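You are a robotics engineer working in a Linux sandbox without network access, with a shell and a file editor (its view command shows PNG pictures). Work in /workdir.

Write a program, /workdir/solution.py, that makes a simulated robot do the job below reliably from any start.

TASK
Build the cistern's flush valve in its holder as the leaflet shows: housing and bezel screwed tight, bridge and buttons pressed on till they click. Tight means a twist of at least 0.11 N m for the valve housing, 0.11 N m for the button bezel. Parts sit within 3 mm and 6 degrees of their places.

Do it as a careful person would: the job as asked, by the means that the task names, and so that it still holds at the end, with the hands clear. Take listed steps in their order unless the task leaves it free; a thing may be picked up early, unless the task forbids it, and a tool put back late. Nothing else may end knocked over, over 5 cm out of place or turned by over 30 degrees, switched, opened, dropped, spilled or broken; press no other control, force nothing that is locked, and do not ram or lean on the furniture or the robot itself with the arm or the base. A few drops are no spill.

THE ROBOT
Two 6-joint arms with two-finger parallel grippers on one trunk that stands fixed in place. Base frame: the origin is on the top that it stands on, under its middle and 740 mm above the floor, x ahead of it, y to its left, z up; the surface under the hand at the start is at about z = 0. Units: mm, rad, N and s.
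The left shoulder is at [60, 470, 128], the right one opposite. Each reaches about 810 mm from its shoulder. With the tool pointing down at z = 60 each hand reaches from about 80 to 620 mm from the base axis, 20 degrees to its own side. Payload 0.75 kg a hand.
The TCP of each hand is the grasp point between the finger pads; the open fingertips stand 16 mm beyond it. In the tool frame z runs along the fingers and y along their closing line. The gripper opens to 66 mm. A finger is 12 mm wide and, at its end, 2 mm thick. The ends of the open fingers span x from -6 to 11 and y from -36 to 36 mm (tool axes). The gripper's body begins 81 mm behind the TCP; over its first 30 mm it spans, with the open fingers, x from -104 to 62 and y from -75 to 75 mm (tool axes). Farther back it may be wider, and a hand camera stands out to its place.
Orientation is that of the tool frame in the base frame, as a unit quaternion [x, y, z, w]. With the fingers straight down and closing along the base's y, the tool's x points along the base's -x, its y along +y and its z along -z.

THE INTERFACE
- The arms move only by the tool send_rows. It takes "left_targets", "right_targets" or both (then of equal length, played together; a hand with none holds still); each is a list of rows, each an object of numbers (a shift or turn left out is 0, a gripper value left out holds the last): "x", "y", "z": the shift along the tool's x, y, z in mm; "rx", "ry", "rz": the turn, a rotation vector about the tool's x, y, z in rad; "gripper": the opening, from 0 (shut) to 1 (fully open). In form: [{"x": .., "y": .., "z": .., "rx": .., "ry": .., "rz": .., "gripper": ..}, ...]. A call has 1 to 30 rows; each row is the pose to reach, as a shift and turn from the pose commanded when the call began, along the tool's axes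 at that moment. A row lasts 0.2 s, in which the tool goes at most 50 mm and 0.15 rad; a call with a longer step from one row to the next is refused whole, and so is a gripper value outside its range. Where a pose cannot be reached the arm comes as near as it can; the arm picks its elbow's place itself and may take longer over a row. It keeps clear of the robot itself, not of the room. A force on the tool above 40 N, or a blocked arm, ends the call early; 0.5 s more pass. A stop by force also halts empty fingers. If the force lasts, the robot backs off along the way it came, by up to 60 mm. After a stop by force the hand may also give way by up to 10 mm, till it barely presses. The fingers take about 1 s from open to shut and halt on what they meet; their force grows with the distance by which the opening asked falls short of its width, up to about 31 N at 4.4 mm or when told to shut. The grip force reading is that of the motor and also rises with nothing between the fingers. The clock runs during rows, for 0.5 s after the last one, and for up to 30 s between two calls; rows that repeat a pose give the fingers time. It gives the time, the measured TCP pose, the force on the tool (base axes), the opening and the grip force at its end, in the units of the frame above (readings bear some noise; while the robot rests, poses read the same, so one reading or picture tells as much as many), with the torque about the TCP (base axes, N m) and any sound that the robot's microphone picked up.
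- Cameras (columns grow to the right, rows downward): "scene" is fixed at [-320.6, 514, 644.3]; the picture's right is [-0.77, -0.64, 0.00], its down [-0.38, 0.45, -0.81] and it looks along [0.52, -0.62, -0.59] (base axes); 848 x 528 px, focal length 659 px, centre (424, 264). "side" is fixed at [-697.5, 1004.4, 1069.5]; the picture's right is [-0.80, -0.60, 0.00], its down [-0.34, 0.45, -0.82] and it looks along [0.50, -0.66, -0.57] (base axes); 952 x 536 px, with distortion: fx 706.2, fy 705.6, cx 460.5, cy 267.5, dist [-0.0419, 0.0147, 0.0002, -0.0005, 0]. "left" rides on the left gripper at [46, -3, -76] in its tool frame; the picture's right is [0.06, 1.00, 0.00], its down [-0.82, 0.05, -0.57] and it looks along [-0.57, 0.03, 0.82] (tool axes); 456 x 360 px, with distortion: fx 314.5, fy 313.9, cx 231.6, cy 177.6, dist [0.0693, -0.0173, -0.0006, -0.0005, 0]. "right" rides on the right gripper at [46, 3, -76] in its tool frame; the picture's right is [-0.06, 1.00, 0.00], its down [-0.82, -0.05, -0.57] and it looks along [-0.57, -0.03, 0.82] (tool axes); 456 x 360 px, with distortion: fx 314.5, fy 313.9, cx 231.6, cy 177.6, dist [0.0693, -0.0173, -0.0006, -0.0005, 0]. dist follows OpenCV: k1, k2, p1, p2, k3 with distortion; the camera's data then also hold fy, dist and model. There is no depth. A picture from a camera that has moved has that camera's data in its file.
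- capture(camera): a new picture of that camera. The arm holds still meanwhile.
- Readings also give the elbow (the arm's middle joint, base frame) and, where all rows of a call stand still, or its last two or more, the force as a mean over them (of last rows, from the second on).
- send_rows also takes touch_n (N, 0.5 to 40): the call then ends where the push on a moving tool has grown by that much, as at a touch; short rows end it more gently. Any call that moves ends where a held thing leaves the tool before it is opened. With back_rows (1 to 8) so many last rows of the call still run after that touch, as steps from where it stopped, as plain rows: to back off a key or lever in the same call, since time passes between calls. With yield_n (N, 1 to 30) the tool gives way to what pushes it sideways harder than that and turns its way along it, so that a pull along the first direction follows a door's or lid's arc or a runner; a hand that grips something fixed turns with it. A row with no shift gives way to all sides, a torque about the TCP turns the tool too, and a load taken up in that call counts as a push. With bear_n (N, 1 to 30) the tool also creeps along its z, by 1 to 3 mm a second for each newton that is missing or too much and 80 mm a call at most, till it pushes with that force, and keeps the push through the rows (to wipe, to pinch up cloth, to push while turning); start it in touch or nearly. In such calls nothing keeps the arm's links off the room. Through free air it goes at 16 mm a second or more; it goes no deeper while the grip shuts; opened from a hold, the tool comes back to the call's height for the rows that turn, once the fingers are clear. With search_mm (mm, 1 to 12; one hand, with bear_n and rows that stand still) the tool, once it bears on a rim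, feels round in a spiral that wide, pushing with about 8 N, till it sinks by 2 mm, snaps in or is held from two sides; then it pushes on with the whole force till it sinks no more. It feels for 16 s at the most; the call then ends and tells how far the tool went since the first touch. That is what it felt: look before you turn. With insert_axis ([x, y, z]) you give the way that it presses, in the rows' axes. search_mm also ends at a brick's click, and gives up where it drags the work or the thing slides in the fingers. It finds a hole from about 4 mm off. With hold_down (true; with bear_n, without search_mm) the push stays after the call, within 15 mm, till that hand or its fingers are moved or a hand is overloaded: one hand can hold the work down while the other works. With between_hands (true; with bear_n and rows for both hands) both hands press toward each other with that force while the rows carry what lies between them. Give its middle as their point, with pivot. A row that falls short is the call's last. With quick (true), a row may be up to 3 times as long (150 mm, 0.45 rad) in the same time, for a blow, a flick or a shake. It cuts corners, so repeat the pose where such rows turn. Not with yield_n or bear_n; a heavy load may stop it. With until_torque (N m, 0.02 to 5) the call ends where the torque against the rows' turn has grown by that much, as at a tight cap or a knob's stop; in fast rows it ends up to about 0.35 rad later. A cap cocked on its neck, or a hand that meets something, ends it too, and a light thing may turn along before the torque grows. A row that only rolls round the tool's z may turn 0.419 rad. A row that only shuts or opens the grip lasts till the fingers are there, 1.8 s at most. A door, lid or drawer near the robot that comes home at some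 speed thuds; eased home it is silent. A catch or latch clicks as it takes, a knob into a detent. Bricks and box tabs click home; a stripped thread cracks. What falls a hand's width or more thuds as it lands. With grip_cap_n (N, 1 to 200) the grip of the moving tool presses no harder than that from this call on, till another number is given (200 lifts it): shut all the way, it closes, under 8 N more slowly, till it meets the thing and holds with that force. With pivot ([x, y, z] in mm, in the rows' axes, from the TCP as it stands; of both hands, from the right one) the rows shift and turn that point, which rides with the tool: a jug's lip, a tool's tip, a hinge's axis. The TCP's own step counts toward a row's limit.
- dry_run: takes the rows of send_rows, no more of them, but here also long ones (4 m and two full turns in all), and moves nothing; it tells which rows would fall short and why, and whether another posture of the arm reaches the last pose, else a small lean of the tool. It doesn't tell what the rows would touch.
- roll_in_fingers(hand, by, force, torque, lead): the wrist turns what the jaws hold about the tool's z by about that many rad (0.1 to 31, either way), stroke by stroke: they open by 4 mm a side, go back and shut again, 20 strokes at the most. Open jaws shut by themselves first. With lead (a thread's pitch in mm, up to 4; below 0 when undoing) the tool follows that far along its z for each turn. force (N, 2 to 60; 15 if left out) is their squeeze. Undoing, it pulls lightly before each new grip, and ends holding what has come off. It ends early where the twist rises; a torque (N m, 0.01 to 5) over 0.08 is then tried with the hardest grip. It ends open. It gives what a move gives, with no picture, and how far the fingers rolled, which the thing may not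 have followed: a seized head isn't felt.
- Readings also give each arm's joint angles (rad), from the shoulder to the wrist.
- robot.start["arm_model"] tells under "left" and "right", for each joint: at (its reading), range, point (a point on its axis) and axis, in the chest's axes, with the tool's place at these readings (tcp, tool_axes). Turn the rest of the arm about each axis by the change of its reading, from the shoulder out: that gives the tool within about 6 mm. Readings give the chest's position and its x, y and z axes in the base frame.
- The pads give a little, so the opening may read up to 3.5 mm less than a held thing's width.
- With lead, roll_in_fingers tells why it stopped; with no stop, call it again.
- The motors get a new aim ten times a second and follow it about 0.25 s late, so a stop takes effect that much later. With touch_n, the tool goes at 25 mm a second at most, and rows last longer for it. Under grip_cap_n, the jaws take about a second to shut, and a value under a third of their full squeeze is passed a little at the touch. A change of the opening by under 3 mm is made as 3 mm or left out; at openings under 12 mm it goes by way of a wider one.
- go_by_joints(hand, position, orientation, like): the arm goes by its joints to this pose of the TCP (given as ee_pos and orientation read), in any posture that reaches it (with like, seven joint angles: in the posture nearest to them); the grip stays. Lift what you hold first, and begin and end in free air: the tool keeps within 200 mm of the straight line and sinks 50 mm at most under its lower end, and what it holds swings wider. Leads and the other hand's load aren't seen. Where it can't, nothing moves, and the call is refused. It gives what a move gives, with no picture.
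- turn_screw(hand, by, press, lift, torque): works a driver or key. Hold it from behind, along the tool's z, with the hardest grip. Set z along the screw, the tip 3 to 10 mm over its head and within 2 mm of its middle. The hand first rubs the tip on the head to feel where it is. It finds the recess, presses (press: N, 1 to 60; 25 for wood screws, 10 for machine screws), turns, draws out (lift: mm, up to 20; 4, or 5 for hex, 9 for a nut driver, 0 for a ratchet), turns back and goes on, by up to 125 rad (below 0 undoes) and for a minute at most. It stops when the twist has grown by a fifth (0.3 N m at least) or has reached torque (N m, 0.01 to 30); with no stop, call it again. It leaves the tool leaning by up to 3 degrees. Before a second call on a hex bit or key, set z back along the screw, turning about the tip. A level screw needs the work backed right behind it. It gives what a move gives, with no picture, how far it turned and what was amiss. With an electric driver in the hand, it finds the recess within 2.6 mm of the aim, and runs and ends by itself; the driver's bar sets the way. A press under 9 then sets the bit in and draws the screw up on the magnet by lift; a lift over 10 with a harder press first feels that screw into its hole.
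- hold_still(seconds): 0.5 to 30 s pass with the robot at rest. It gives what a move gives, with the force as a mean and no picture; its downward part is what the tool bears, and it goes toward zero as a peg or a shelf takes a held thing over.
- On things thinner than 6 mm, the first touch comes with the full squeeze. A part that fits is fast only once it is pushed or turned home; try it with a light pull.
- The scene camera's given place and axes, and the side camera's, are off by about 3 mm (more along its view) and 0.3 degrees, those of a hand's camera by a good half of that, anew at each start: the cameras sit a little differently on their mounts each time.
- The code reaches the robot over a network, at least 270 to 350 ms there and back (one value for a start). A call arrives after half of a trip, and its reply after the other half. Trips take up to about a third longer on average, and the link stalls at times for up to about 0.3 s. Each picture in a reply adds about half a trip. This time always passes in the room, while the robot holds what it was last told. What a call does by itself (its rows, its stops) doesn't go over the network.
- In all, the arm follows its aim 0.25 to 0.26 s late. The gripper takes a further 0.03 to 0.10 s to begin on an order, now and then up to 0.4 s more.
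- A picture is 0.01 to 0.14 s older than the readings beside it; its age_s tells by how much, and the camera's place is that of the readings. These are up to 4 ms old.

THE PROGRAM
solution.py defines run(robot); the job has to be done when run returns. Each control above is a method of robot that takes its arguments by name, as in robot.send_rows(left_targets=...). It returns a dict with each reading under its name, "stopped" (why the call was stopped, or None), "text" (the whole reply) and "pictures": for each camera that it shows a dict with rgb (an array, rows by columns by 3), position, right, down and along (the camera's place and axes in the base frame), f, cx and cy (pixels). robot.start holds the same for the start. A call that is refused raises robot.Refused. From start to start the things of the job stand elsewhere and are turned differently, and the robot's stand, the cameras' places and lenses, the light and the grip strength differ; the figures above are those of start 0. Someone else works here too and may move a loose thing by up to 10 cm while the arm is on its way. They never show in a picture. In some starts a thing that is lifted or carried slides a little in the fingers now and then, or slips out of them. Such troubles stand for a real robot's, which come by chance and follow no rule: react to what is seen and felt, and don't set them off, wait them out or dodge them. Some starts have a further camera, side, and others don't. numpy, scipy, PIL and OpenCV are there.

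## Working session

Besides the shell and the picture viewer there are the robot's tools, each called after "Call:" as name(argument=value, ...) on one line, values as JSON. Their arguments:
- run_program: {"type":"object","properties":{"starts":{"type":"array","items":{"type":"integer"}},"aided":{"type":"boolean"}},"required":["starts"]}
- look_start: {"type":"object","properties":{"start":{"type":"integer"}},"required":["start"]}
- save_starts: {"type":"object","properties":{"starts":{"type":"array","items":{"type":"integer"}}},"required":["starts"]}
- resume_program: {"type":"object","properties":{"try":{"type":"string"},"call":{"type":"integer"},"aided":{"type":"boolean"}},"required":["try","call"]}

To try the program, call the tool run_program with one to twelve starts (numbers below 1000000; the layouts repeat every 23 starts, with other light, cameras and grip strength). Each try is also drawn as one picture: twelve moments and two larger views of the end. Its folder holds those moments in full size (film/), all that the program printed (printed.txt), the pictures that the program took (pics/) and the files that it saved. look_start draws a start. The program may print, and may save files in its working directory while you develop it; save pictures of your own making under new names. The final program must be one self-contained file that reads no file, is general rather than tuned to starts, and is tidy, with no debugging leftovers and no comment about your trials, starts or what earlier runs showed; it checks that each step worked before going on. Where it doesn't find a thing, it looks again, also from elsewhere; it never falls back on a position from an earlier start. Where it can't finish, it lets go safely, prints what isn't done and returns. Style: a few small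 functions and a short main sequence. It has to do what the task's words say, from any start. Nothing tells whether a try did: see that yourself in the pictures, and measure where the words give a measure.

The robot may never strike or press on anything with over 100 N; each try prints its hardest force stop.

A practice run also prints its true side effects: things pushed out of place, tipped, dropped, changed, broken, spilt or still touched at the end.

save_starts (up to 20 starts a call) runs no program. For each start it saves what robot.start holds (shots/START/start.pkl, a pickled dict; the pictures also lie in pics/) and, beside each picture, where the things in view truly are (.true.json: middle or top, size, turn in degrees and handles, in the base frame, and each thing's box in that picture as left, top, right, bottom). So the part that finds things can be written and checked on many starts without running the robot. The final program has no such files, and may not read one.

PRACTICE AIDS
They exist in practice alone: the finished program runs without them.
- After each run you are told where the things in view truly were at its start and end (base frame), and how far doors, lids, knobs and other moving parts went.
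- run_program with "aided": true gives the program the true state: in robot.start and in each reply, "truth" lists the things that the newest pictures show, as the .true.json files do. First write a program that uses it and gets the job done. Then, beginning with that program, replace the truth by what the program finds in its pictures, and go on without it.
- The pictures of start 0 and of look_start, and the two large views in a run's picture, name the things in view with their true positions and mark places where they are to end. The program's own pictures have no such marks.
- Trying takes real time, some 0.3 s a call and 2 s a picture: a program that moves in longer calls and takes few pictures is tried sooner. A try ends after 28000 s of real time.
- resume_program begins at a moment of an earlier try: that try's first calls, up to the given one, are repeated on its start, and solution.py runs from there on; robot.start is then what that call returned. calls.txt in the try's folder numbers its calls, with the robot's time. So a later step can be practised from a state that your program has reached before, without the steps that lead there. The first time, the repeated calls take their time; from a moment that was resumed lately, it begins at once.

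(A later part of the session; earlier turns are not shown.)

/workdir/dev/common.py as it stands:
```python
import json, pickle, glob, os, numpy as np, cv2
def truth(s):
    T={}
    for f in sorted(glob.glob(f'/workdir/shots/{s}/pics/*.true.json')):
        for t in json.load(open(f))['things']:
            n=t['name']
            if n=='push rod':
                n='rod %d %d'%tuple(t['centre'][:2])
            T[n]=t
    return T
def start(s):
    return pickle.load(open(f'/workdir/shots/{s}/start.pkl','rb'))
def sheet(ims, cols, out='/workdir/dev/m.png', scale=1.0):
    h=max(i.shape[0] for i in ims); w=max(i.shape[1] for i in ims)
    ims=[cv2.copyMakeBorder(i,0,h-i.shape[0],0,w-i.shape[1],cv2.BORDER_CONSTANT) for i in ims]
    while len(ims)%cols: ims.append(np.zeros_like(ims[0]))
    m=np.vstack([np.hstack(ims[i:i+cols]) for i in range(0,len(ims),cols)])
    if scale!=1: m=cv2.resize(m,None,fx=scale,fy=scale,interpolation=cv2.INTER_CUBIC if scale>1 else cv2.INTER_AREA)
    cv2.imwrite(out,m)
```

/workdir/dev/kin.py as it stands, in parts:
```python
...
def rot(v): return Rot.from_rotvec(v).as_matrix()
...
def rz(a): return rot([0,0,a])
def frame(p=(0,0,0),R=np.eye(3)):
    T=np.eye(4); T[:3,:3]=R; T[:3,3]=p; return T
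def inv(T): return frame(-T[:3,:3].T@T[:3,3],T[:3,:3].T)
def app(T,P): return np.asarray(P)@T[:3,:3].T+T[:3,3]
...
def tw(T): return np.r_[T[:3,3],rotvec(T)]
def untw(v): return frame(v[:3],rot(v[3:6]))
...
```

View /workdir/dev/m.png

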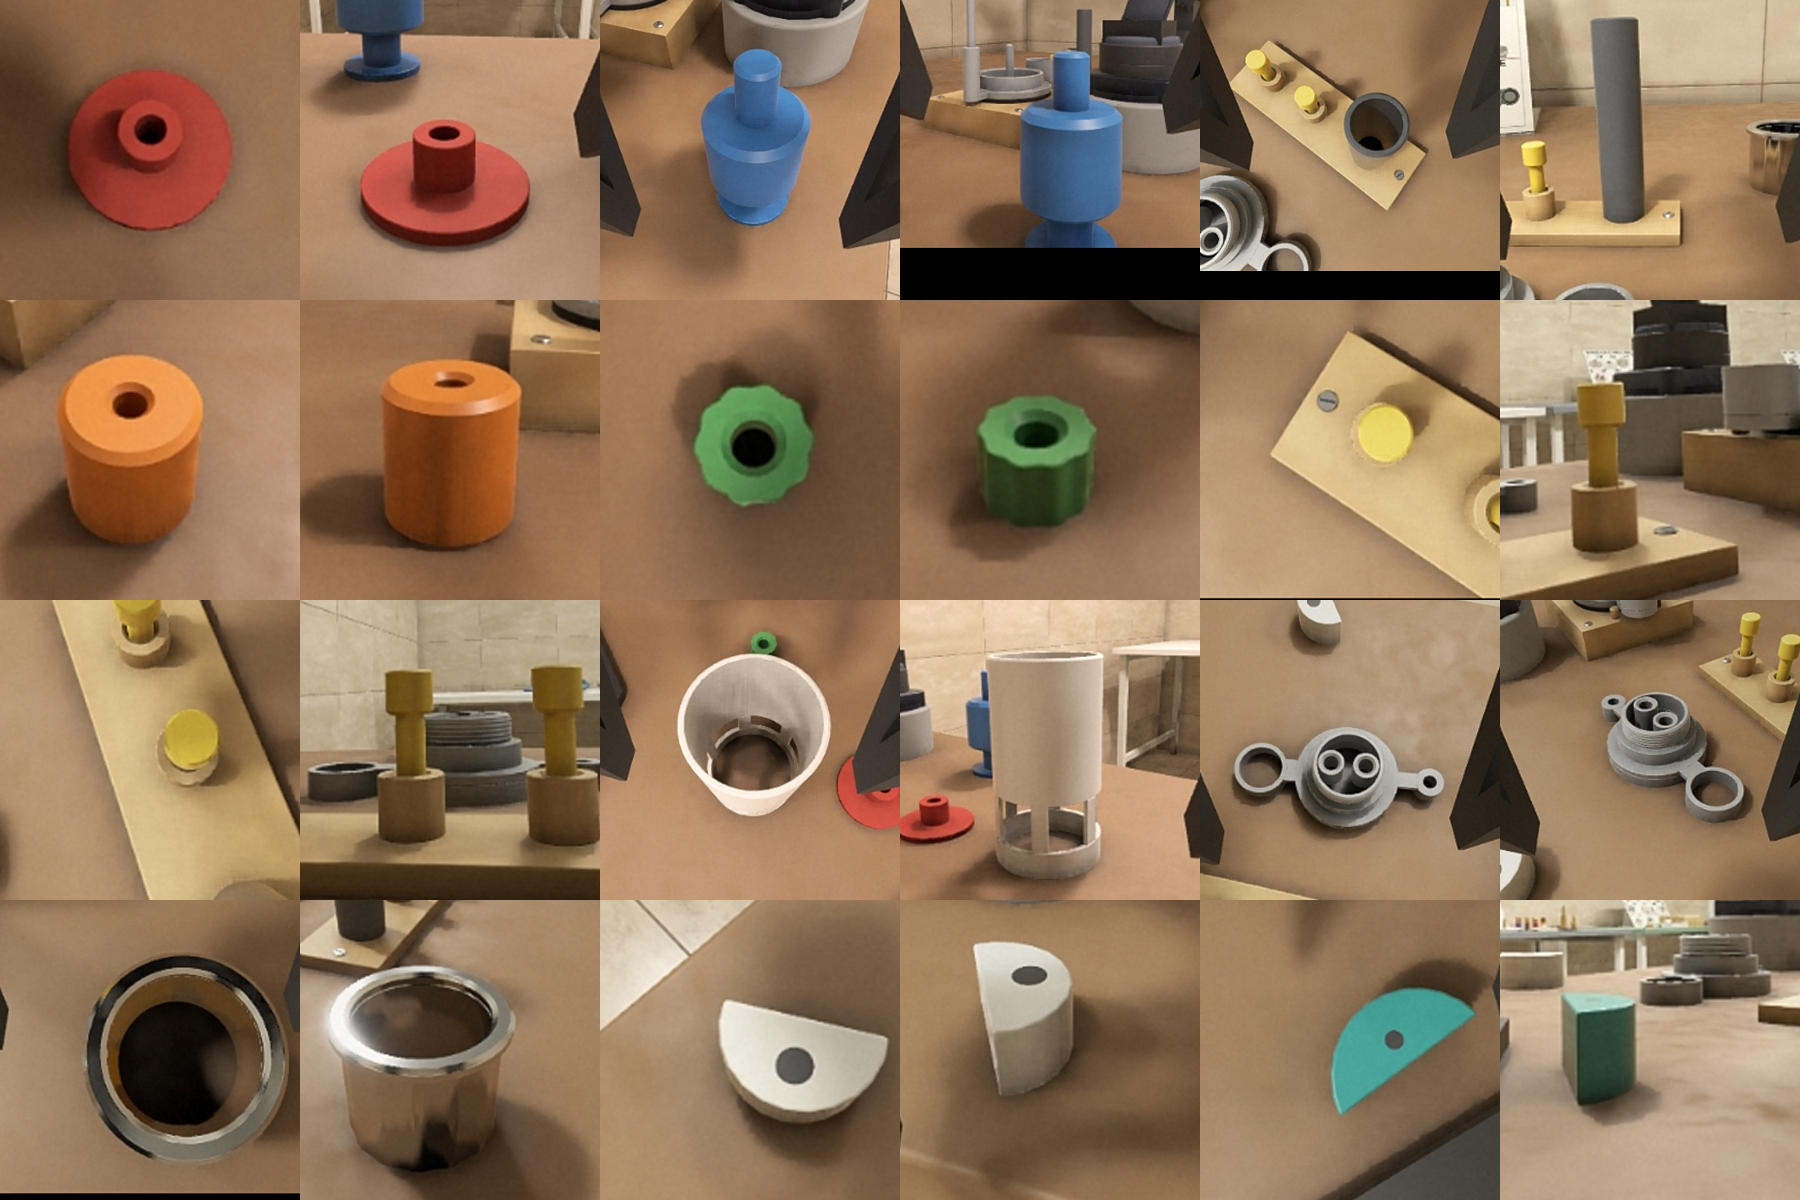

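```bash
cd /workdir/dev; cat > vis.py <<'EOF'
import numpy as np, cv2
from kin import *
BIG=999.
def ring(r,z0,z1,bore=0,x=0,y=0,bevel=0,xs=(-BIG,BIG),ys=BIG):
    return [x,y,r,bore,z0,z1,bevel,xs[0],xs[1],ys]
def box(hx,hy,z0,z1,x=0,y=0): return ring(np.hypot(hx,hy)*1.02,z0,z1,0,x,y,0,(-hx,hx),hy)
NAMES='x y r bore z0 z1 bevel x0 x1 ys'.split()
def project(c,P):
    z=np.maximum(P[...,2],1); x,y=P[...,0]/z,P[...,1]/z
    k1,k2,p1,p2,_=c.get('dist',[0]*5); r=np.minimum(x*x+y*y,1.5); s=1+k1*r+k2*r*r
    return np.stack([c['cx']+c['f']*(x*s+2*p1*x*y+p2*(r+2*x*x)),c['cy']+c.get('fy',c['f'])*(y*s+p1*(r+2*y*y)+2*p2*x*y)],-1)+PIX
PIX=np.array([-0.5,-0.5])
def rim(S,a,r):
    """outline points of solids S (n,10) at angles a with radius r"""
    return np.stack([S[:,0]+np.clip(r*np.cos(a),S[:,7],S[:,8]),S[:,1]+np.clip(r*np.sin(a),-S[:,9],S[:,9])],-1)
def points(M,K):
    """K rows: solid, angle, inner, height fraction, bevel in r, bevel in z"""
    S=M[K[:,0].astype(int)]
    r=np.where(K[:,2]>0,S[:,3],S[:,2]-K[:,4]*S[:,6])
    return np.c_[rim(S,K[:,1],r),S[:,4]+(S[:,5]-S[:,4])*K[:,3]-K[:,5]*S[:,6]]
def edges(M,eye,step):
    Ks=[];Ts=[]
    for i,s in enumerate(M):
        for inner,r in ((0,s[2]),(1,s[3])):
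            if r<=0: continue
            n=max(12,int(2*np.pi*r/step)); a=(np.arange(n)+.5)*2*np.pi/n; S=np.tile(s,(n,1))
            p=rim(S,a,r); t=rim(S,a+.01,r)-rim(S,a-.01,r); t/=np.linalg.norm(t,axis=1)[:,None]+1e-9
            face=(eye[0]-p[:,0])*t[:,1]-(eye[1]-p[:,1])*t[:,0]
            for top in ((1,) if s[5]-s[4]<1.2 else (0,1)):
                up=eye[2]-s[5]; low=(face+up>0)*top
                keep=(np.abs(t).sum(1)>.5)&((face*up<0)|(s[6]<.7)|(top==0)|(inner==1))
                Ks.append(np.c_[np.full(n,i),a,np.full(n,inner),np.full(n,top),top-(low if up>0 else 1-low)*top,(low if up>0 else 1-low)*top][keep]); Ts.append(np.c_[t,0*a][keep]*(1-2*inner))
        m=int((s[5]-s[4]-s[6])/step)
        if m:
            a=np.arange(240)*np.pi/120; p=rim(np.tile(s,(240,1)),a,s[2])-eye[:2]; c=p.mean(0)
            b=np.arctan2(c[0]*p[:,1]-c[1]*p[:,0],p@c)
            if np.ptp(b)<3:
                for j in (b.argmin(),b.argmax()):
                    f=(np.arange(m)+.5)/m
                    Ks.append(np.c_[np.full(m,i),np.full(m,a[j]),0*f,f,0*f,f]); Ts.append(np.tile([0,0,1.],(m,1)))
    return np.vstack(Ks),np.vstack(Ts)
def hidden(M,P,eye,shrink=0.3):
    d=(eye-P)[:,None]+1e-9; o=P[:,None]-np.c_[M[:,:2],0*M[:,0]]
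    lo=np.c_[M[:,7],-M[:,9],M[:,4]]+shrink; hi=np.c_[M[:,8],M[:,9],M[:,5]-M[:,6]*(shrink>0)]-shrink
    a,b=(lo-o)/d,(hi-o)/d
    t0,t1=np.maximum(np.minimum(a,b).max(2),0),np.minimum(np.maximum(a,b).min(2),1)
    A=(d[...,:2]**2).sum(2); B=(d[...,:2]*o[...,:2]).sum(2); C=(o[...,:2]**2).sum(2)
    q=np.sqrt(np.maximum(B*B-A*(C-(M[:,2]-shrink)**2),0))
    t0,t1=np.maximum(t0,(-B-q)/A),np.minimum(t1,(q-B)/A)
    far=np.maximum((A*t0+2*B)*t0,(A*t1+2*B)*t1)+C
    return ((t1>t0)&(far>((M[:,3]+shrink)*(M[:,3]>0))**2)&(hi[:,2]>lo[:,2])).any(1)
def prep(rgb):
    return cv2.GaussianBlur(np.log(rgb.astype(np.float32)+20),(0,0),0.6)
def sample(im,uv):
    uv=uv.astype(np.float32); return cv2.remap(im,uv[...,0],uv[...,1],cv2.INTER_LINEAR,borderMode=cv2.BORDER_REPLICATE)
MIX=np.array([[.33,.33,.33],[1,-1,0],[.5,.5,-1]],np.float32)
def strength(im,uv,n,R):
    s=np.arange(-R-.5,R+.6,.5); t=n[:,::-1]*[1,-1]
    v=sum(sample(im,uv[:,None]+s[None,:,None]*n[:,None]+k*t[:,None]) for k in (-1.2,0,1.2))/3
    return s[1:-1],np.linalg.norm((v[:,2:]-v[:,:-2])@MIX.T,axis=2)
def visible(c,mask,M,T,others=(),px=4):
    """T: model in the camera frame"""
    eye=inv(T)[:3,3]
    K,t=edges(M,eye,px*np.linalg.norm(eye-[0,0,M[:,5].mean()])/c['f']); P=points(M,K); Q=app(T,P); uv=project(c,Q)
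    h,w=mask.shape; ok=(Q[:,2]>20)&(uv>2).all(1)&(uv<[w-3,h-3]).all(1)&(np.abs(Q[:,:2]).max(1)<Q[:,2])
    ok[ok]=mask[uv[ok,1].astype(int),uv[ok,0].astype(int)]
    ok[ok]=~hidden(M,P[ok]+[0,0,.01],eye)
    for M2,T2 in others: ok[ok]=~hidden(M2,app(inv(T2),Q[ok]),inv(T2)[:3,3],-1)
    return K[ok],P[ok],t[ok]
def normals(c,T,P,t):
    uv=project(c,app(T,P)); d=project(c,app(T,P+.1*t))-uv
    return uv,d[:,::-1]*[1,-1]/(np.linalg.norm(d,axis=1)[:,None]+1e-9)
def jac(c,T,P,uv,n):
    return np.stack([((project(c,app(T@untw(e),P))-uv)*n).sum(1)/e.sum() for e in np.diag([.01]*3+[1e-4]*3)],1)
def match(im,uv,n,sig):
    s,g=strength(im,uv,n,np.ceil(2.5*sig+1))
    a,b,d=g[:,:-2],g[:,1:-1],g[:,2:]
    off=s[1:-1]+.25*(a-d)/np.minimum(a-2*b+d,-1e-6)*((b>a)&(b>=d))
    w=((b>a)&(b>=d))*b*b/(b*b+.05**2)*np.sqrt(b/(b.max(1,keepdims=True)+1e-6))*np.exp(-.5*(off/sig)**2)
    tot=w.sum(1)
    return (w*off).sum(1)/(tot+1e-9),tot/(tot+.25),w.max(1)
def fit(c,im,mask,M,T,T0,info,sigs=(4,3,2,1.5,1,.8,.7,.7),others=()):
    for i,sig in enumerate(sigs):
        if i%3==0: K,P,t=visible(c,mask,M,T,others)
        if len(P)<8: return T,0,info*0,None
        uv,n=normals(c,T,P,t); e,w,sc=match(im,uv,n,sig); J=jac(c,T,P,uv,n)
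        W=w/sig**2/4; H=(J*W[:,None]).T@J
        T=T@untw(np.linalg.solve(H+info,J.T@(W*e)-info@tw(inv(T0)@T)))
    return T,sc.mean(),H,(K,uv+n*e[:,None],n,w)
def orient_maps(im,mask,blur=1.2):
    v=im@MIX.T; gx,gy=cv2.Sobel(v,-1,1,0)/8,cv2.Sobel(v,-1,0,1)/8; out=[]
    for a in np.arange(8)*np.pi/8:
        g=np.linalg.norm(gx*np.cos(a)+gy*np.sin(a),axis=2); o=np.linalg.norm(gy*np.cos(a)-gx*np.sin(a),axis=2)
        g=np.maximum(g-1.5*o,0); out.append(cv2.GaussianBlur((g/(g+.03)*mask).astype(np.float32),(0,0),blur))
    return np.array(out)
def shift_search(maps,uv,n,R):
    k=np.round(np.arctan2(n[:,1],n[:,0])*8/np.pi).astype(int)%8; m=np.pad(maps,((0,0),(R,R),(R,R))); acc=0
    for j,(u,v) in zip(k,np.round(uv).astype(int)): acc=acc+m[j,v:v+2*R+1,u:u+2*R+1]
    v,u=np.unravel_index(acc.argmax(),acc.shape)
    return np.array([u-R,v-R]),acc.max()/len(k)
def camT(c):
    u,_,v=np.linalg.svd(np.c_[c['right'],c['down'],c['along']]); return frame(c['position'],u@v)
def draw(c,items,k=2,mask=None):
    im=cv2.resize(c['rgb'][...,::-1],None,fx=k,fy=k,interpolation=cv2.INTER_CUBIC)
    if mask is None: mask=np.ones(c['rgb'].shape[:2],bool)
    for i,(M,T) in enumerate(items):
        K,P,t=visible(c,mask,M,T,[o for j,o in enumerate(items) if j!=i])
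        for u,v in (project(c,app(T,P))+.5)*k-.5: cv2.circle(im,(int(u*16),int(v*16)),12,(0,255,0),-1,cv2.LINE_AA,4)
    return im
EOF
python3 -c "
from common import *
ims=[];masks={}
D=pickle.load(open('../runs/004_start0/data.pkl','rb'))
for h in ('left','right'):
    A=np.array([l['pic']['rgb'] for l in D['log'] if l['h']==h]); m=np.percentile(A.mean(3),80,axis=0)
    masks[h]=cv2.erode((m>100).astype(np.uint8),np.ones((25,25)))>0
    ims.append(np.clip(A.mean(0)[...,::-1]*1.6,0,255).astype(np.uint8))
pickle.dump(masks,open('masks.pkl','wb'))
sheet(ims,2,scale=1.5)
"
cat > models.py <<'EOF'
from vis import *
OUT=np.array([box(52,52,0,30),ring(39,30,33),ring(41,33,39),ring(33.5,39,50,29.5),ring(3.5,39,75,bevel=2),ring(16.5,35,58,13.3,x=54),ring(6.5,35,80,x=-52,bevel=1),ring(4,80,159,x=-52,bevel=2)]+[ring(3.6,30,30.5,x=a*43,y=b*43) for a in(-1,1) for b in (-1,1)])
EOF
cat > f1.py <<'EOF'
from common import *
from models import *
np.set_printoptions(precision=2,suppress=True,linewidth=170)
masks=pickle.load(open('masks.pkl','rb'))
D=pickle.load(open('../runs/004_start0/data.pkl','rb'))
W=frame([130,0,0],rz(-np.pi/2)); ims=[]
for l in [l for l in D['log'] if l['tag']=='valve outlet'][3::12]:
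    c=l['pic']; im=prep(c['rgb']); mask=masks[l['h']]; T=inv(camT(c))@W
    K,P,t=visible(c,mask,OUT,T); uv,n=normals(c,T,P,t)
    d,s=shift_search(orient_maps(im,mask,2.5),uv,n,45)
    T=frame(R=rot([-d[1]/320,d[0]/320,0]))@T
    T,sc,H,_=fit(c,im,mask,OUT,T,T,np.diag([1e-2]*3+[100]*3),(6,6,6,5,4,4,3,3,3,2,2))
    print(d,s,sc); ims.append(draw(c,[(OUT,T)],1.4)[::-1,::-1])
sheet(ims,3,'m2.png')
EOF
time python3 f1.py
```

```text
[ 0 -4] 0.33682078 0.544586232536501
[8 4] 0.3652963 0.5814152367015779
[ 7 -7] 0.3805563 0.6075872605616139
[ 15 -11] 0.3713936 0.5992166024818881
[  2 -24] 0.36627537 0.5237241002526745
[-20   6] 0.3636005 0.5438258335740236
real	0m2.387s
user	0m2.315s
sys	0m0.191s
```

View /workdir/dev/m2.png

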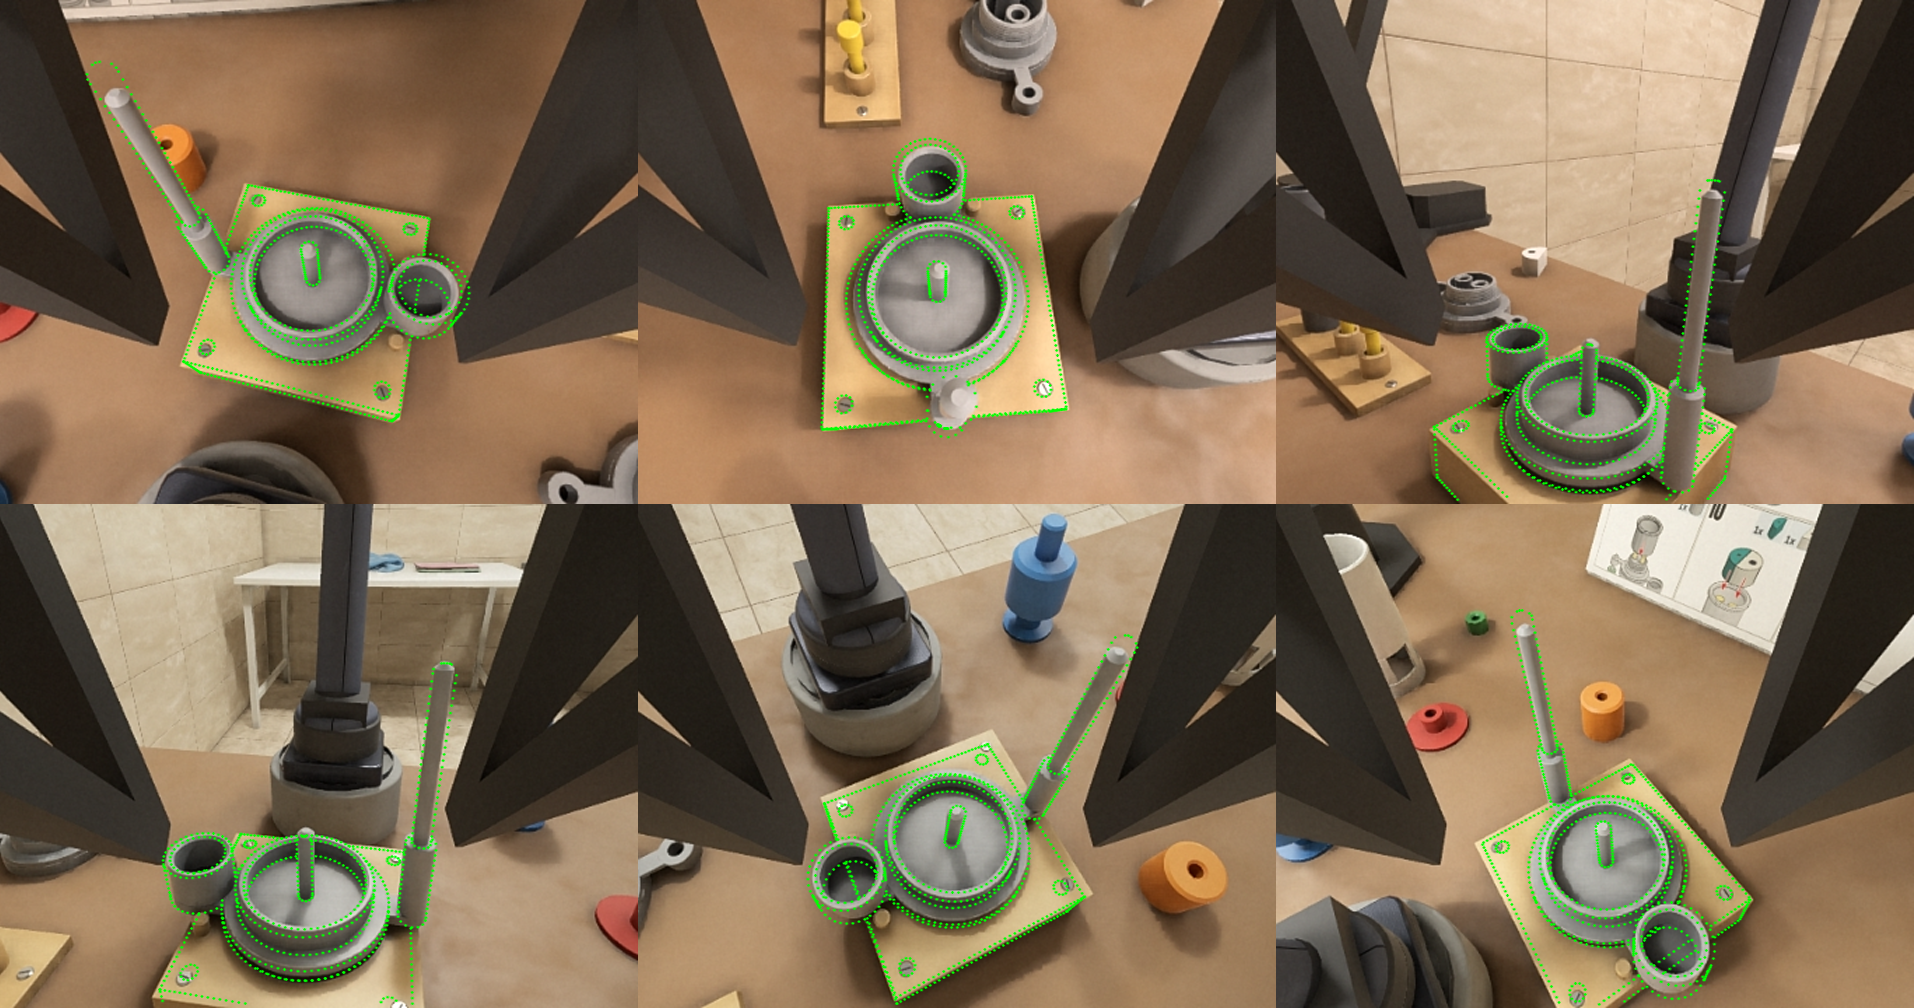

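```bash
cd /workdir/dev; cat > models.py <<'EOF'
from vis import *
import json,os
P0=dict(h_w=53,h_z=28,scr=44,scr_r=3.6,g_r=39,f_z0=32,f_r=41,f_z=37,rim_r=33.5,rim_b=29.7,rim_z=48,pin_r=3.5,pin_z=76,so_r=16.3,so_b=13.3,so_z0=32,so_z=55,so_x=54,ro_x=-52,ro_r=6.5,ro_z=76,ro_r2=3.7,ro_top=158,
 se_r=24.5,se_z=4,se_r2=9,se_z2=18,se_b=4.3,
 pi_r=18,pi_z=4,pi_r2=8,pi_z2=22,pi_r3=22,pi_z3=64,pi_bv=3,pi_r4=8,pi_z4=88,pi_bv2=1.5,
 tu_r=12.5,tu_b=10.5,tu_z=110, fl_r=16,fl_z=36,fl_bv=2,fl_b=5.5,fl_z0=1, co_r=9.5,co_z=14,co_b=5.5,
 pr_r=4.2,pr_z=32,pr_r2=6.5,pr_z2=44, ra_x=76,ra_y=24,ra_z=8,ra_c=0,rs_r=8.5,rs_z=24,rs_b=5.8,ra_s=67,
 ho_r=29,ho_b=26.3,ho_z1=14,ho_z2=38,ho_z=110,ho_r1=28.5,
 br_r=32.5,br_z=12,br_r2=25,br_z2=22,br_r3=21,br_b=18.5,br_z3=34,gu_r=7.5,gu_b=4.8,gu_x=10,gu_x2=-10,gu_z=33,be_r=16.5,be_b=13.5,be_x=54,be_z=10,be_z0=0,sm_r=8.3,sm_b=4.5,sm_x=-52,sm_z=10,sm_z0=0,
 bz_r=25,bz_z=40,bz_r2=28,bz_b=22,bz_z2=44, lb_r=21,lb_x=-3,lb_z=22,lb_dx=10,lb_dr=4.5,sb_r=21,sb_x=-3.3,sb_z=22,sb_dx=-11,sb_dr=2.5)
def models(p):
    class O: pass
    o=O(); o.__dict__=p
    return {k:np.array(v,float) for k,v in dict(
 holder=[box(o.h_w,o.h_w,0,o.h_z)]+[ring(o.scr_r,o.h_z,o.h_z+.5,x=a*o.scr,y=b*o.scr) for a in(-1,1) for b in (-1,1)],
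 outlet=[ring(o.g_r,o.h_z,o.f_z0),ring(o.f_r,o.f_z0,o.f_z),ring(o.rim_r,o.f_z,o.rim_z,o.rim_b),ring(o.pin_r,o.f_z,o.pin_z,bevel=2),ring(o.so_r,o.so_z0,o.so_z,o.so_b,x=o.so_x),ring(o.so_r-1,o.so_z0,o.so_z0+3,x=o.so_x),ring(o.ro_r,o.so_z0,o.ro_z,x=o.ro_x,bevel=1),ring(o.ro_r2,o.ro_z,o.ro_top,x=o.ro_x,bevel=2)],
 seal=[ring(o.se_r,0,o.se_z),ring(o.se_r2,o.se_z,o.se_z2,o.se_b)],
 piston=[ring(o.pi_r,0,o.pi_z),ring(o.pi_r2,o.pi_z,o.pi_z2),ring(o.pi_r3,o.pi_z2,o.pi_z3,bevel=o.pi_bv),ring(o.pi_r4,o.pi_z3,o.pi_z4,bevel=o.pi_bv2)],
 tube=[ring(o.tu_r,0,o.tu_z,o.tu_b)], float=[ring(o.fl_r,o.fl_z0,o.fl_z,o.fl_b,bevel=o.fl_bv)], collar=[ring(o.co_r,0,o.co_z,o.co_b)],
 rod=[ring(o.pr_r,0,o.pr_z),ring(o.pr_r2,o.pr_z,o.pr_z2)],
 rack=[box(o.ra_x,o.ra_y,0,o.ra_z,x=o.ra_c)]+[ring(o.rs_r,o.ra_z,o.rs_z,o.rs_b,x=x) for x in (-45,-5)]+[ring(o.scr_r,o.ra_z,o.ra_z+.5,x=o.ra_c+a*o.ra_s) for a in (-1,1)],
 housing=[ring(o.ho_r1,0,o.ho_z1,o.ho_b),ring(o.ho_r,o.ho_z2,o.ho_z,o.ho_b)],
 bridge=[ring(o.br_r,0,o.br_z),ring(o.br_r2,o.br_z,o.br_z2),ring(o.br_r3,o.br_z2,o.br_z3,o.br_b),ring(o.gu_r,o.br_z2-2,o.gu_z,o.gu_b,x=o.gu_x),ring(o.gu_r,o.br_z2-2,o.gu_z,o.gu_b,x=o.gu_x2),ring(o.be_r,o.be_z0,o.be_z,o.be_b,x=o.be_x),ring(o.sm_r,o.sm_z0,o.sm_z,o.sm_b,x=o.sm_x)],
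 bezel=[ring(o.bz_r,0,o.bz_z,o.bz_b),ring(o.bz_r2,o.bz_z,o.bz_z2,o.bz_b,bevel=1.5)],
 large=[ring(o.lb_r,0,o.lb_z,xs=(o.lb_x,BIG)),ring(o.lb_dr,o.lb_z,o.lb_z+.1,x=o.lb_dx)],
 small=[ring(o.sb_r,0,o.sb_z,xs=(-BIG,o.sb_x),ys=np.sqrt(o.sb_r**2-o.sb_x**2)),ring(o.sb_dr,o.sb_z,o.sb_z+.1,x=o.sb_dx)]).items()}
def short(n): return n.split()[0] if n.endswith('flush button') else n.split()[-1]
OFFS=dict(outlet=5.6,bridge=5,large=9,small=-12)
def world(things):
    W=[]
    for t in things:
        n=short(t['name'])
        if n=='leaflet': continue
        T=frame([*t['centre'][:2],0 if n=='outlet' else t['foot_top_z'][0]],rz(np.radians(t['yaw'])))@frame([-OFFS.get(n,0),0,0])
        W.append([n,T])
        if n=='outlet':
            H=T.copy(); H[:3,3]=np.round(H[:3,3]/10)*10; W.append(['holder',H])
        if n=='tube': W.append(['rack',T@frame([-45,0,-8])])
    return W
PAR=json.load(open('/workdir/dev/par.json')) if os.path.exists('/workdir/dev/par.json') else dict(P0)
EOF
cat > ba.py <<'EOF'
from common import *
from models import *
import sys
np.set_printoptions(precision=2,suppress=True,linewidth=170)
masks=pickle.load(open('masks.pkl','rb'))
def collect(c,mask,C,W,Ms,px=4):
    out=[]; items=[(Ms[n],C@T) for n,T in W]
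    seen=[i for i,(M,T) in enumerate(items) if T[2,3]>30 and np.abs(T[:2,3]).max()<T[2,3]*.8+80]
    for i in seen:
        M,T=items[i]
        if np.linalg.norm(T[:3,3])>420: continue
        K,P,t=visible(c,mask,M,T,[items[j] for j in seen if j!=i]+[(np.array([ring(50,0,110)]),C)],px)
        if len(P): out.append((i,K,app(W[i][1],P),t@W[i][1][:3,:3].T))
    return out
def fitcam(c,im,mask,C,W,Ms,sigs):
    o=collect(c,mask,C,W,Ms); P=np.vstack([a[2] for a in o]); t=np.vstack([a[3] for a in o])
    for sig in sigs:
        Q=app(C,P); tt=t@C[:3,:3].T; I=np.eye(4)
        uv,n=normals(c,I,Q,tt); e,w,sc=match(im,uv,n,sig); J=jac(c,I,Q,uv,n); Wt=w/sig**2
        C=untw(np.linalg.solve((J*Wt[:,None]).T@J+np.diag([.1]*3+[1000]*3),J.T@(Wt*e)))@C
    return C,sc.mean()
if __name__=='__main__':
  if not os.path.exists('ba.pkl'):
    S=[]; Ms=models(PAR)
    for run in ('004_start0','004_start3'):
        D=pickle.load(open(f'../runs/{run}/data.pkl','rb')); W=world(D['things'])
        S.append(dict(W=W,W0=[[n,T.copy()] for n,T in W],log=D['log']))
  else: S=pickle.load(open('ba.pkl','rb'))
  keys=list(PAR)
  for sig in sys.argv[1:]:
    Ms=models(PAR)
    if sig=='init':
      for s in S:
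        for l in s['log']:
            c=l['pic']; im=prep(c['rgb']); mask=masks[l['h']]; C=inv(camT(c)); maps=orient_maps(im,mask,2.5); best=[]
            o=collect(c,mask,C,s['W'],Ms,6); P=np.vstack([a[2] for a in o]); t=np.vstack([a[3] for a in o])
            for roll in (-.06,-.03,0,.03,.06):
                C1=frame(R=rz(roll))@C; uv,n=normals(c,C1,P,t); d,sc=shift_search(maps,np.clip(uv,0,[455,359]),n,45)
                best.append((sc,frame(R=rot([-d[1]/320,d[0]/320,0]))@C1))
            C=max(best,key=lambda b:b[0])[1]
            C,_=fitcam(c,im,mask,C,s['W'],Ms,(6,6,6,5,4,4,3,3)); l['C'],l['sc']=fitcam(c,im,mask,C,s['W'],Ms,(3,2,2,1.5,1.5,1,1))
        print(np.array([l['sc'] for l in s['log']]))
      continue
    sig=float(sig); dM=[models({**PAR,k:PAR[k]+.01}) for k in keys]
    dep={n:[j for j,d in enumerate(dM) if np.abs(d[n]-Ms[n]).max()>0] for n in Ms}
    N=len(keys)+3*sum(len(s['W']) for s in S); H=np.zeros((N,N)); g=np.zeros(N); base=len(keys); back=[]; scs=[]
    for s in S:
        for l in s['log']:
            c=l['pic']; im=prep(c['rgb']); C=l['C']; A=[];B=[];E=[]
            for i,K,P,t in collect(c,masks[l['h']],C,s['W'],Ms):
                nm,T=s['W'][i]; uv,n=normals(c,C,P,t); e,w,sc=match(im,uv,n,sig); w=np.sqrt(w)/sig/2; scs.append(sc)
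                b=np.zeros((len(P),N))
                for j in dep[nm]: b[:,j]=((project(c,app(C@T,points(dM[j][nm],K)))-uv)*n).sum(1)/.01
                b[:,base+3*i:base+3*i+3]=jac(c,C@T,app(inv(T),P),uv,n)[:,[0,1,5]]
                if nm not in ('holder','outlet','rack','bridge','large','small'): b[:,base+3*i+2]=0
                A.append(jac(c,np.eye(4),app(C,P),uv,n)*w[:,None]); B.append(b*w[:,None]); E.append(e*w)
            A,B,E=np.vstack(A),np.vstack(B),np.hstack(E); Ai=np.linalg.inv(A.T@A+np.diag([.05]*3+[500]*3)); AB=A.T@B
            H+=B.T@B-AB.T@Ai@AB; g+=B.T@E-AB.T@Ai@(A.T@E); back.append((l,Ai,AB,A.T@E))
        for i,((n,T),(_,T0)) in enumerate(zip(s['W'],s['W0'])):
            ix=base+3*i+np.arange(3); w=np.array([100,100,1e5])*(1000 if n in('holder','rack') else .01 if n in OFFS else 1); H[ix,ix]+=w; g[ix]-=w*tw(inv(T0)@T)[[0,1,5]]
        s['base']=base; base+=3*len(s['W'])
    d=np.linalg.solve(H+np.eye(N),g)
    for j,k in enumerate(keys): PAR[k]+=d[j]
    for l,Ai,AB,AE in back: l['C']=untw(Ai@(AE-AB@d))@l['C']; l['cov']=Ai
    for s in S:
        for i,w in enumerate(s['W']):
            v=d[s['base']+3*i:][:3]; w[1]=w[1]@untw([v[0],v[1],0,0,0,v[2]])
    print(sig,np.hstack(scs).mean(),np.abs(d).max())
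  print({k:round(float(v),2) for k,v in PAR.items()})
  for s in S: print([(n,tw(inv(T0)@T)[[0,1,5]].round(2).tolist()) for (n,T),(_,T0) in zip(s['W'],s['W0'])])
  json.dump(PAR,open('par.json','w')); pickle.dump(S,open('ba.pkl','wb'))
EOF
export OMP_NUM_THREADS=1; time python3 ba.py init 2.5 2 2 1.5 1.5 | tail -8
```

```text
2.5 0.6675030770641309 1.6052354691261654
2.0 0.6944730527212126 0.9280123355983028
2.0 0.7191931940571644 0.9794776952826536
1.5 0.6988984414379071 0.5444824504715703
1.5 0.7189535059037747 0.44243364079104613
{'h_w': 55.9, 'h_z': 27.31, 'scr': 45.8, 'scr_r': 2.86, 'g_r': 39.19, 'f_z0': 31.27, 'f_r': 41.08, 'f_z': 36.96, 'rim_r': 32.78, 'rim_b': 29.47, 'rim_z': 48.53, 'pin_r': 3.76, 'pin_z': 77.59, 'so_r': 15.91, 'so_b': 12.69, 'so_z0': 31.59, 'so_z': 56.78, 'so_x': 53.89, 'ro_x': -52.12, 'ro_r': 6.91, 'ro_z': 77.42, 'ro_r2': 3.45, 'ro_top': 158.92, 'se_r': 24.6, 'se_z': 2.66, 'se_r2': 8.76, 'se_z2': 16.84, 'se_b': 4.05, 'pi_r': 20.04, 'pi_z': 2.27, 'pi_r2': 9.26, 'pi_z2': 24.86, 'pi_r3': 21.75, 'pi_z3': 63.29, 'pi_bv': 2.63, 'pi_r4': 7.73, 'pi_z4': 86.92, 'pi_bv2': 0.69, 'tu_r': 12.23, 'tu_b': 9.91, 'tu_z': 109.08, 'fl_r': 15.65, 'fl_z': 34.64, 'fl_bv': 0.51, 'fl_b': 3.62, 'fl_z0': 0.81, 'co_r': 9.64, 'co_z': 12.79, 'co_b': 3.64, 'pr_r': 4.01, 'pr_z': 32.03, 'pr_r2': 6.43, 'pr_z2': 43.02, 'ra_x': 74.99, 'ra_y': 23.99, 'ra_z': 7.12, 'ra_c': 2.96, 'rs_r': 8.75, 'rs_z': 23.24, 'rs_b': 5.11, 'ra_s': 67.87, 'ho_r': 29.09, 'ho_b': 26.31, 'ho_z1': 14.16, 'ho_z2': 39.26, 'ho_z': 109.02, 'ho_r1': 28.98, 'br_r': 32.51, 'br_z': 11.25, 'br_r2': 24.74, 'br_z2': 21.42, 'br_r3': 20.17, 'br_b': 17.81, 'br_z3': 33.39, 'gu_r': 7.62, 'gu_b': 4.12, 'gu_x': 9.97, 'gu_x2': -10.08, 'gu_z': 33.05, 'be_r': 16.27, 'be_b': 13.22, 'be_x': 53.89, 'be_z': 11.27, 'be_z0': 0.14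, 'sm_r': 8.94, 'sm_b': 3.54, 'sm_x': -51.93, 'sm_z': 11.34, 'sm_z0': -0.13, 'bz_r': 24.62, 'bz_z': 40.52, 'bz_r2': 27.33, 'bz_b': 21.52, 'bz_z2': 43.42, 'lb_r': 20.73, 'lb_x': -2.77, 'lb_z': 21.13, 'lb_dx': 9.89, 'lb_dr': 4.43, 'sb_r': 20.63, 'sb_x': -3.42, 'sb_z': 21.03, 'sb_dx': -9.85, 'sb_dr': 2.05}
[('seal', [-0.08, -0.16, 0.0]), ('piston', [-0.01, 0.05, 0.0]), ('tube', [-0.02, 0.03, 0.0]), ('rack', [-0.0, 0.0, -0.0]), ('float', [0.07, 0.19, 0.0]), ('collar', [0.04, 0.05, 0.0]), ('rod', [-0.01, -0.02, 0.0]), ('rod', [0.03, -0.01, 0.0]), ('housing', [-0.04, -0.03, 0.0]), ('bridge', [0.72, -0.49, -0.0]), ('bezel', [0.01, -0.02, 0.0]), ('large', [0.16, 0.39, -0.02]), ('small', [-0.3, 0.67, 0.01]), ('outlet', [-0.38, 0.05, -0.0]), ('holder', [0.0, -0.0, -0.0])]
[('seal', [-0.03, -0.11, 0.0]), ('piston', [-0.13, 0.21, 0.0]), ('tube', [-0.0, 0.04, 0.0]), ('rack', [-0.0, -0.0, -0.0]), ('float', [-0.02, -0.0, 0.0]), ('collar', [0.03, 0.04, 0.0]), ('rod', [-0.03, -0.02, 0.0]), ('rod', [-0.02, -0.01, 0.0]), ('housing', [-0.04, -0.04, 0.0]), ('bridge', [0.03, -0.02, -0.0]), ('bezel', [-0.03, 0.02, 0.0]), ('large', [-0.39, 0.12, 0.0]), ('small', [-0.01, -0.04, 0.01]), ('outlet', [0.62, 0.12, 0.0]), ('holder', [0.0, -0.0, 0.0])]
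real	2m51.701s
user	2m49.939s
sys	0m0.565s
```

```bash
cd /workdir/dev; export OMP_NUM_THREADS=1; python3 - <<'EOF'
from common import *
from models import *
S=pickle.load(open('ba.pkl','rb'))
for s in S:
    for l in s['log']: l['C']=l['C']@frame([0,0,-.8])
for k in PAR:
    if '_z' in k or k=='ro_top': PAR[k]+=.8
PAR['fl_bv']=2;PAR['fl_z']=36;PAR['pi_bv2']=1.3
json.dump(PAR,open('par.json','w')); pickle.dump(S,open('ba.pkl','wb'))
EOF
sed -i 's/^    d=np.linalg.solve(H+np.eye(N),g)/    j=keys.index("ra_z"); H[j,j]+=1e8; g[j]+=1e8*(7.9-PAR["ra_z"])\n    d=np.linalg.solve(H+np.eye(N),g)/' ba.py
time python3 ba.py 1.2 1 1 .8 .8 .8 .8| tail -8 | cut -c1-2000; python3 - <<'EOF'
from common import *
from models import *
S=pickle.load(open('ba.pkl','rb')); Ms=models(PAR); s=S[1]; ims=[]
for tag in ('valve bridge','valve piston','valve outlet','button bezel','push rod','valve housing'):
    l=[l for l in s['log'] if l['tag']==tag][2]
    ims.append(draw(l['pic'],[(Ms[n],l['C']@T) for n,T in s['W']],1.4)[::-1,::-1])
sheet(ims,3)
EOF
```

```text
1.0 0.6952778711729101 0.24203995634623962
0.8 0.6675590298255645 0.33608312343229824
0.8 0.6714537616629113 0.3840386280899722
0.8 0.6722264209066062 0.3369025336831152
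0.8 0.6740452666827983 0.410513653003181
{'h_w': 56.0, 'h_z': 27.52, 'scr': 45.98, 'scr_r': 3.31, 'g_r': 39.5, 'f_z0': 31.86, 'f_r': 41.05, 'f_z': 37.58, 'rim_r': 32.94, 'rim_b': 29.22, 'rim_z': 48.93, 'pin_r': 3.85, 'pin_z': 78.03, 'so_r': 16.05, 'so_b': 12.6, 'so_z0': 31.96, 'so_z': 57.09, 'so_x': 53.96, 'ro_x': -52.13, 'ro_r': 6.96, 'ro_z': 78.07, 'ro_r2': 3.48, 'ro_top': 158.73, 'se_r': 24.52, 'se_z': 3.11, 'se_r2': 8.82, 'se_z2': 17.13, 'se_b': 4.05, 'pi_r': 20.02, 'pi_z': 2.78, 'pi_r2': 9.35, 'pi_z2': 25.2, 'pi_r3': 21.75, 'pi_z3': 63.56, 'pi_bv': 2.7, 'pi_r4': 7.72, 'pi_z4': 87.34, 'pi_bv2': 0.89, 'tu_r': 12.25, 'tu_b': 9.81, 'tu_z': 109.57, 'fl_r': 15.73, 'fl_z': 34.73, 'fl_bv': 0.48, 'fl_b': 3.6, 'fl_z0': 1.19, 'co_r': 9.69, 'co_z': 12.84, 'co_b': 3.61, 'pr_r': 3.94, 'pr_z': 32.9, 'pr_r2': 6.46, 'pr_z2': 43.49, 'ra_x': 74.84, 'ra_y': 23.88, 'ra_z': 7.9, 'ra_c': 2.95, 'rs_r': 8.89, 'rs_z': 23.73, 'rs_b': 5.3, 'ra_s': 67.91, 'ho_r': 29.1, 'ho_b': 26.27, 'ho_z1': 13.9, 'ho_z2': 39.36, 'ho_z': 109.04, 'ho_r1': 29.21, 'br_r': 32.52, 'br_z': 11.56, 'br_r2': 24.84, 'br_z2': 21.83, 'br_r3': 20.67, 'br_b': 17.82, 'br_z3': 33.42, 'gu_r': 7.6, 'gu_b': 3.96, 'gu_x': 9.94, 'gu_x2': -9.98, 'gu_z': 33.25, 'be_r': 16.38, 'be_b': 13.19, 'be_x': 53.97, 'be_z': 11.6, 'be_z0': 0.71, 'sm_r': 8.99, 'sm_b': 3.63, 'sm_x': -51.88, 'sm_z': 11.68, 'sm_z0': 0.16, 'bz_r': 24.78, 'bz_z': 41.38, 'bz_r2': 27.53, 'bz_b': 21.72, 'bz_z2': 43.59, 'lb_r': 20.77, 'lb_x': -2.63, 'lb_z': 21.52, 'lb_dx': 9.93, 'lb_dr': 4.41, 'sb_r': 20.72, 'sb_x': -3.44, 'sb_z': 21.05, 'sb_dx': -9.89, 'sb_dr': 2.07}
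[('seal', [-0.14, -0.26, 0.0]), ('piston', [-0.07, 0.1, 0.0]), ('tube', [0.04, 0.08, 0.0]), ('rack', [-0.0, 0.0, -0.0]), ('float', [0.11, 0.4, 0.0]), ('collar', [0.11, 0.1, 0.0]), ('rod', [-0.03, -0.01, 0.0]), ('rod', [0.03, 0.01, 0.0]), ('housing', [-0.15, -0.15, 0.0]), ('bridge', [0.76, -0.46, -0.0]), ('bezel', [0.05, -0.0, 0.0]), ('large', [0.32, 0.36, -0.01]), ('small', [-0.26, 0.36, 0.01]), ('outlet', [-0.4, 0.02, 0.0]), ('holder', [0.0, -0.0, 0.0])]
[('seal', [-0.04, -0.18, 0.0]), ('piston', [-0.29, 0.27, 0.0]), ('tube', [0.03, 0.09, 0.0]), ('rack', [-0.0, -0.0, 0.0]), ('float', [-0.09, 0.01, 0.0]), ('collar', [0.05, 0.09, 0.0]), ('rod', [-0.02, -0.03, 0.0]), ('rod', [-0.02, -0.02, 0.0]), ('housing', [-0.05, -0.09, 0.0]), ('bridge', [-0.01, 0.03, -0.0]), ('bezel', [-0.08, 0.08, 0.0]), ('large', [-0.37, 0.15, 0.0]), ('small', [-0.41, 0.15, 0.01]), ('outlet', [0.6, 0.0, 0.0]), ('holder', [0.0, 0.0, 0.0])]
real	1m50.418s
user	1m49.537s
sys	0m0.739s
```

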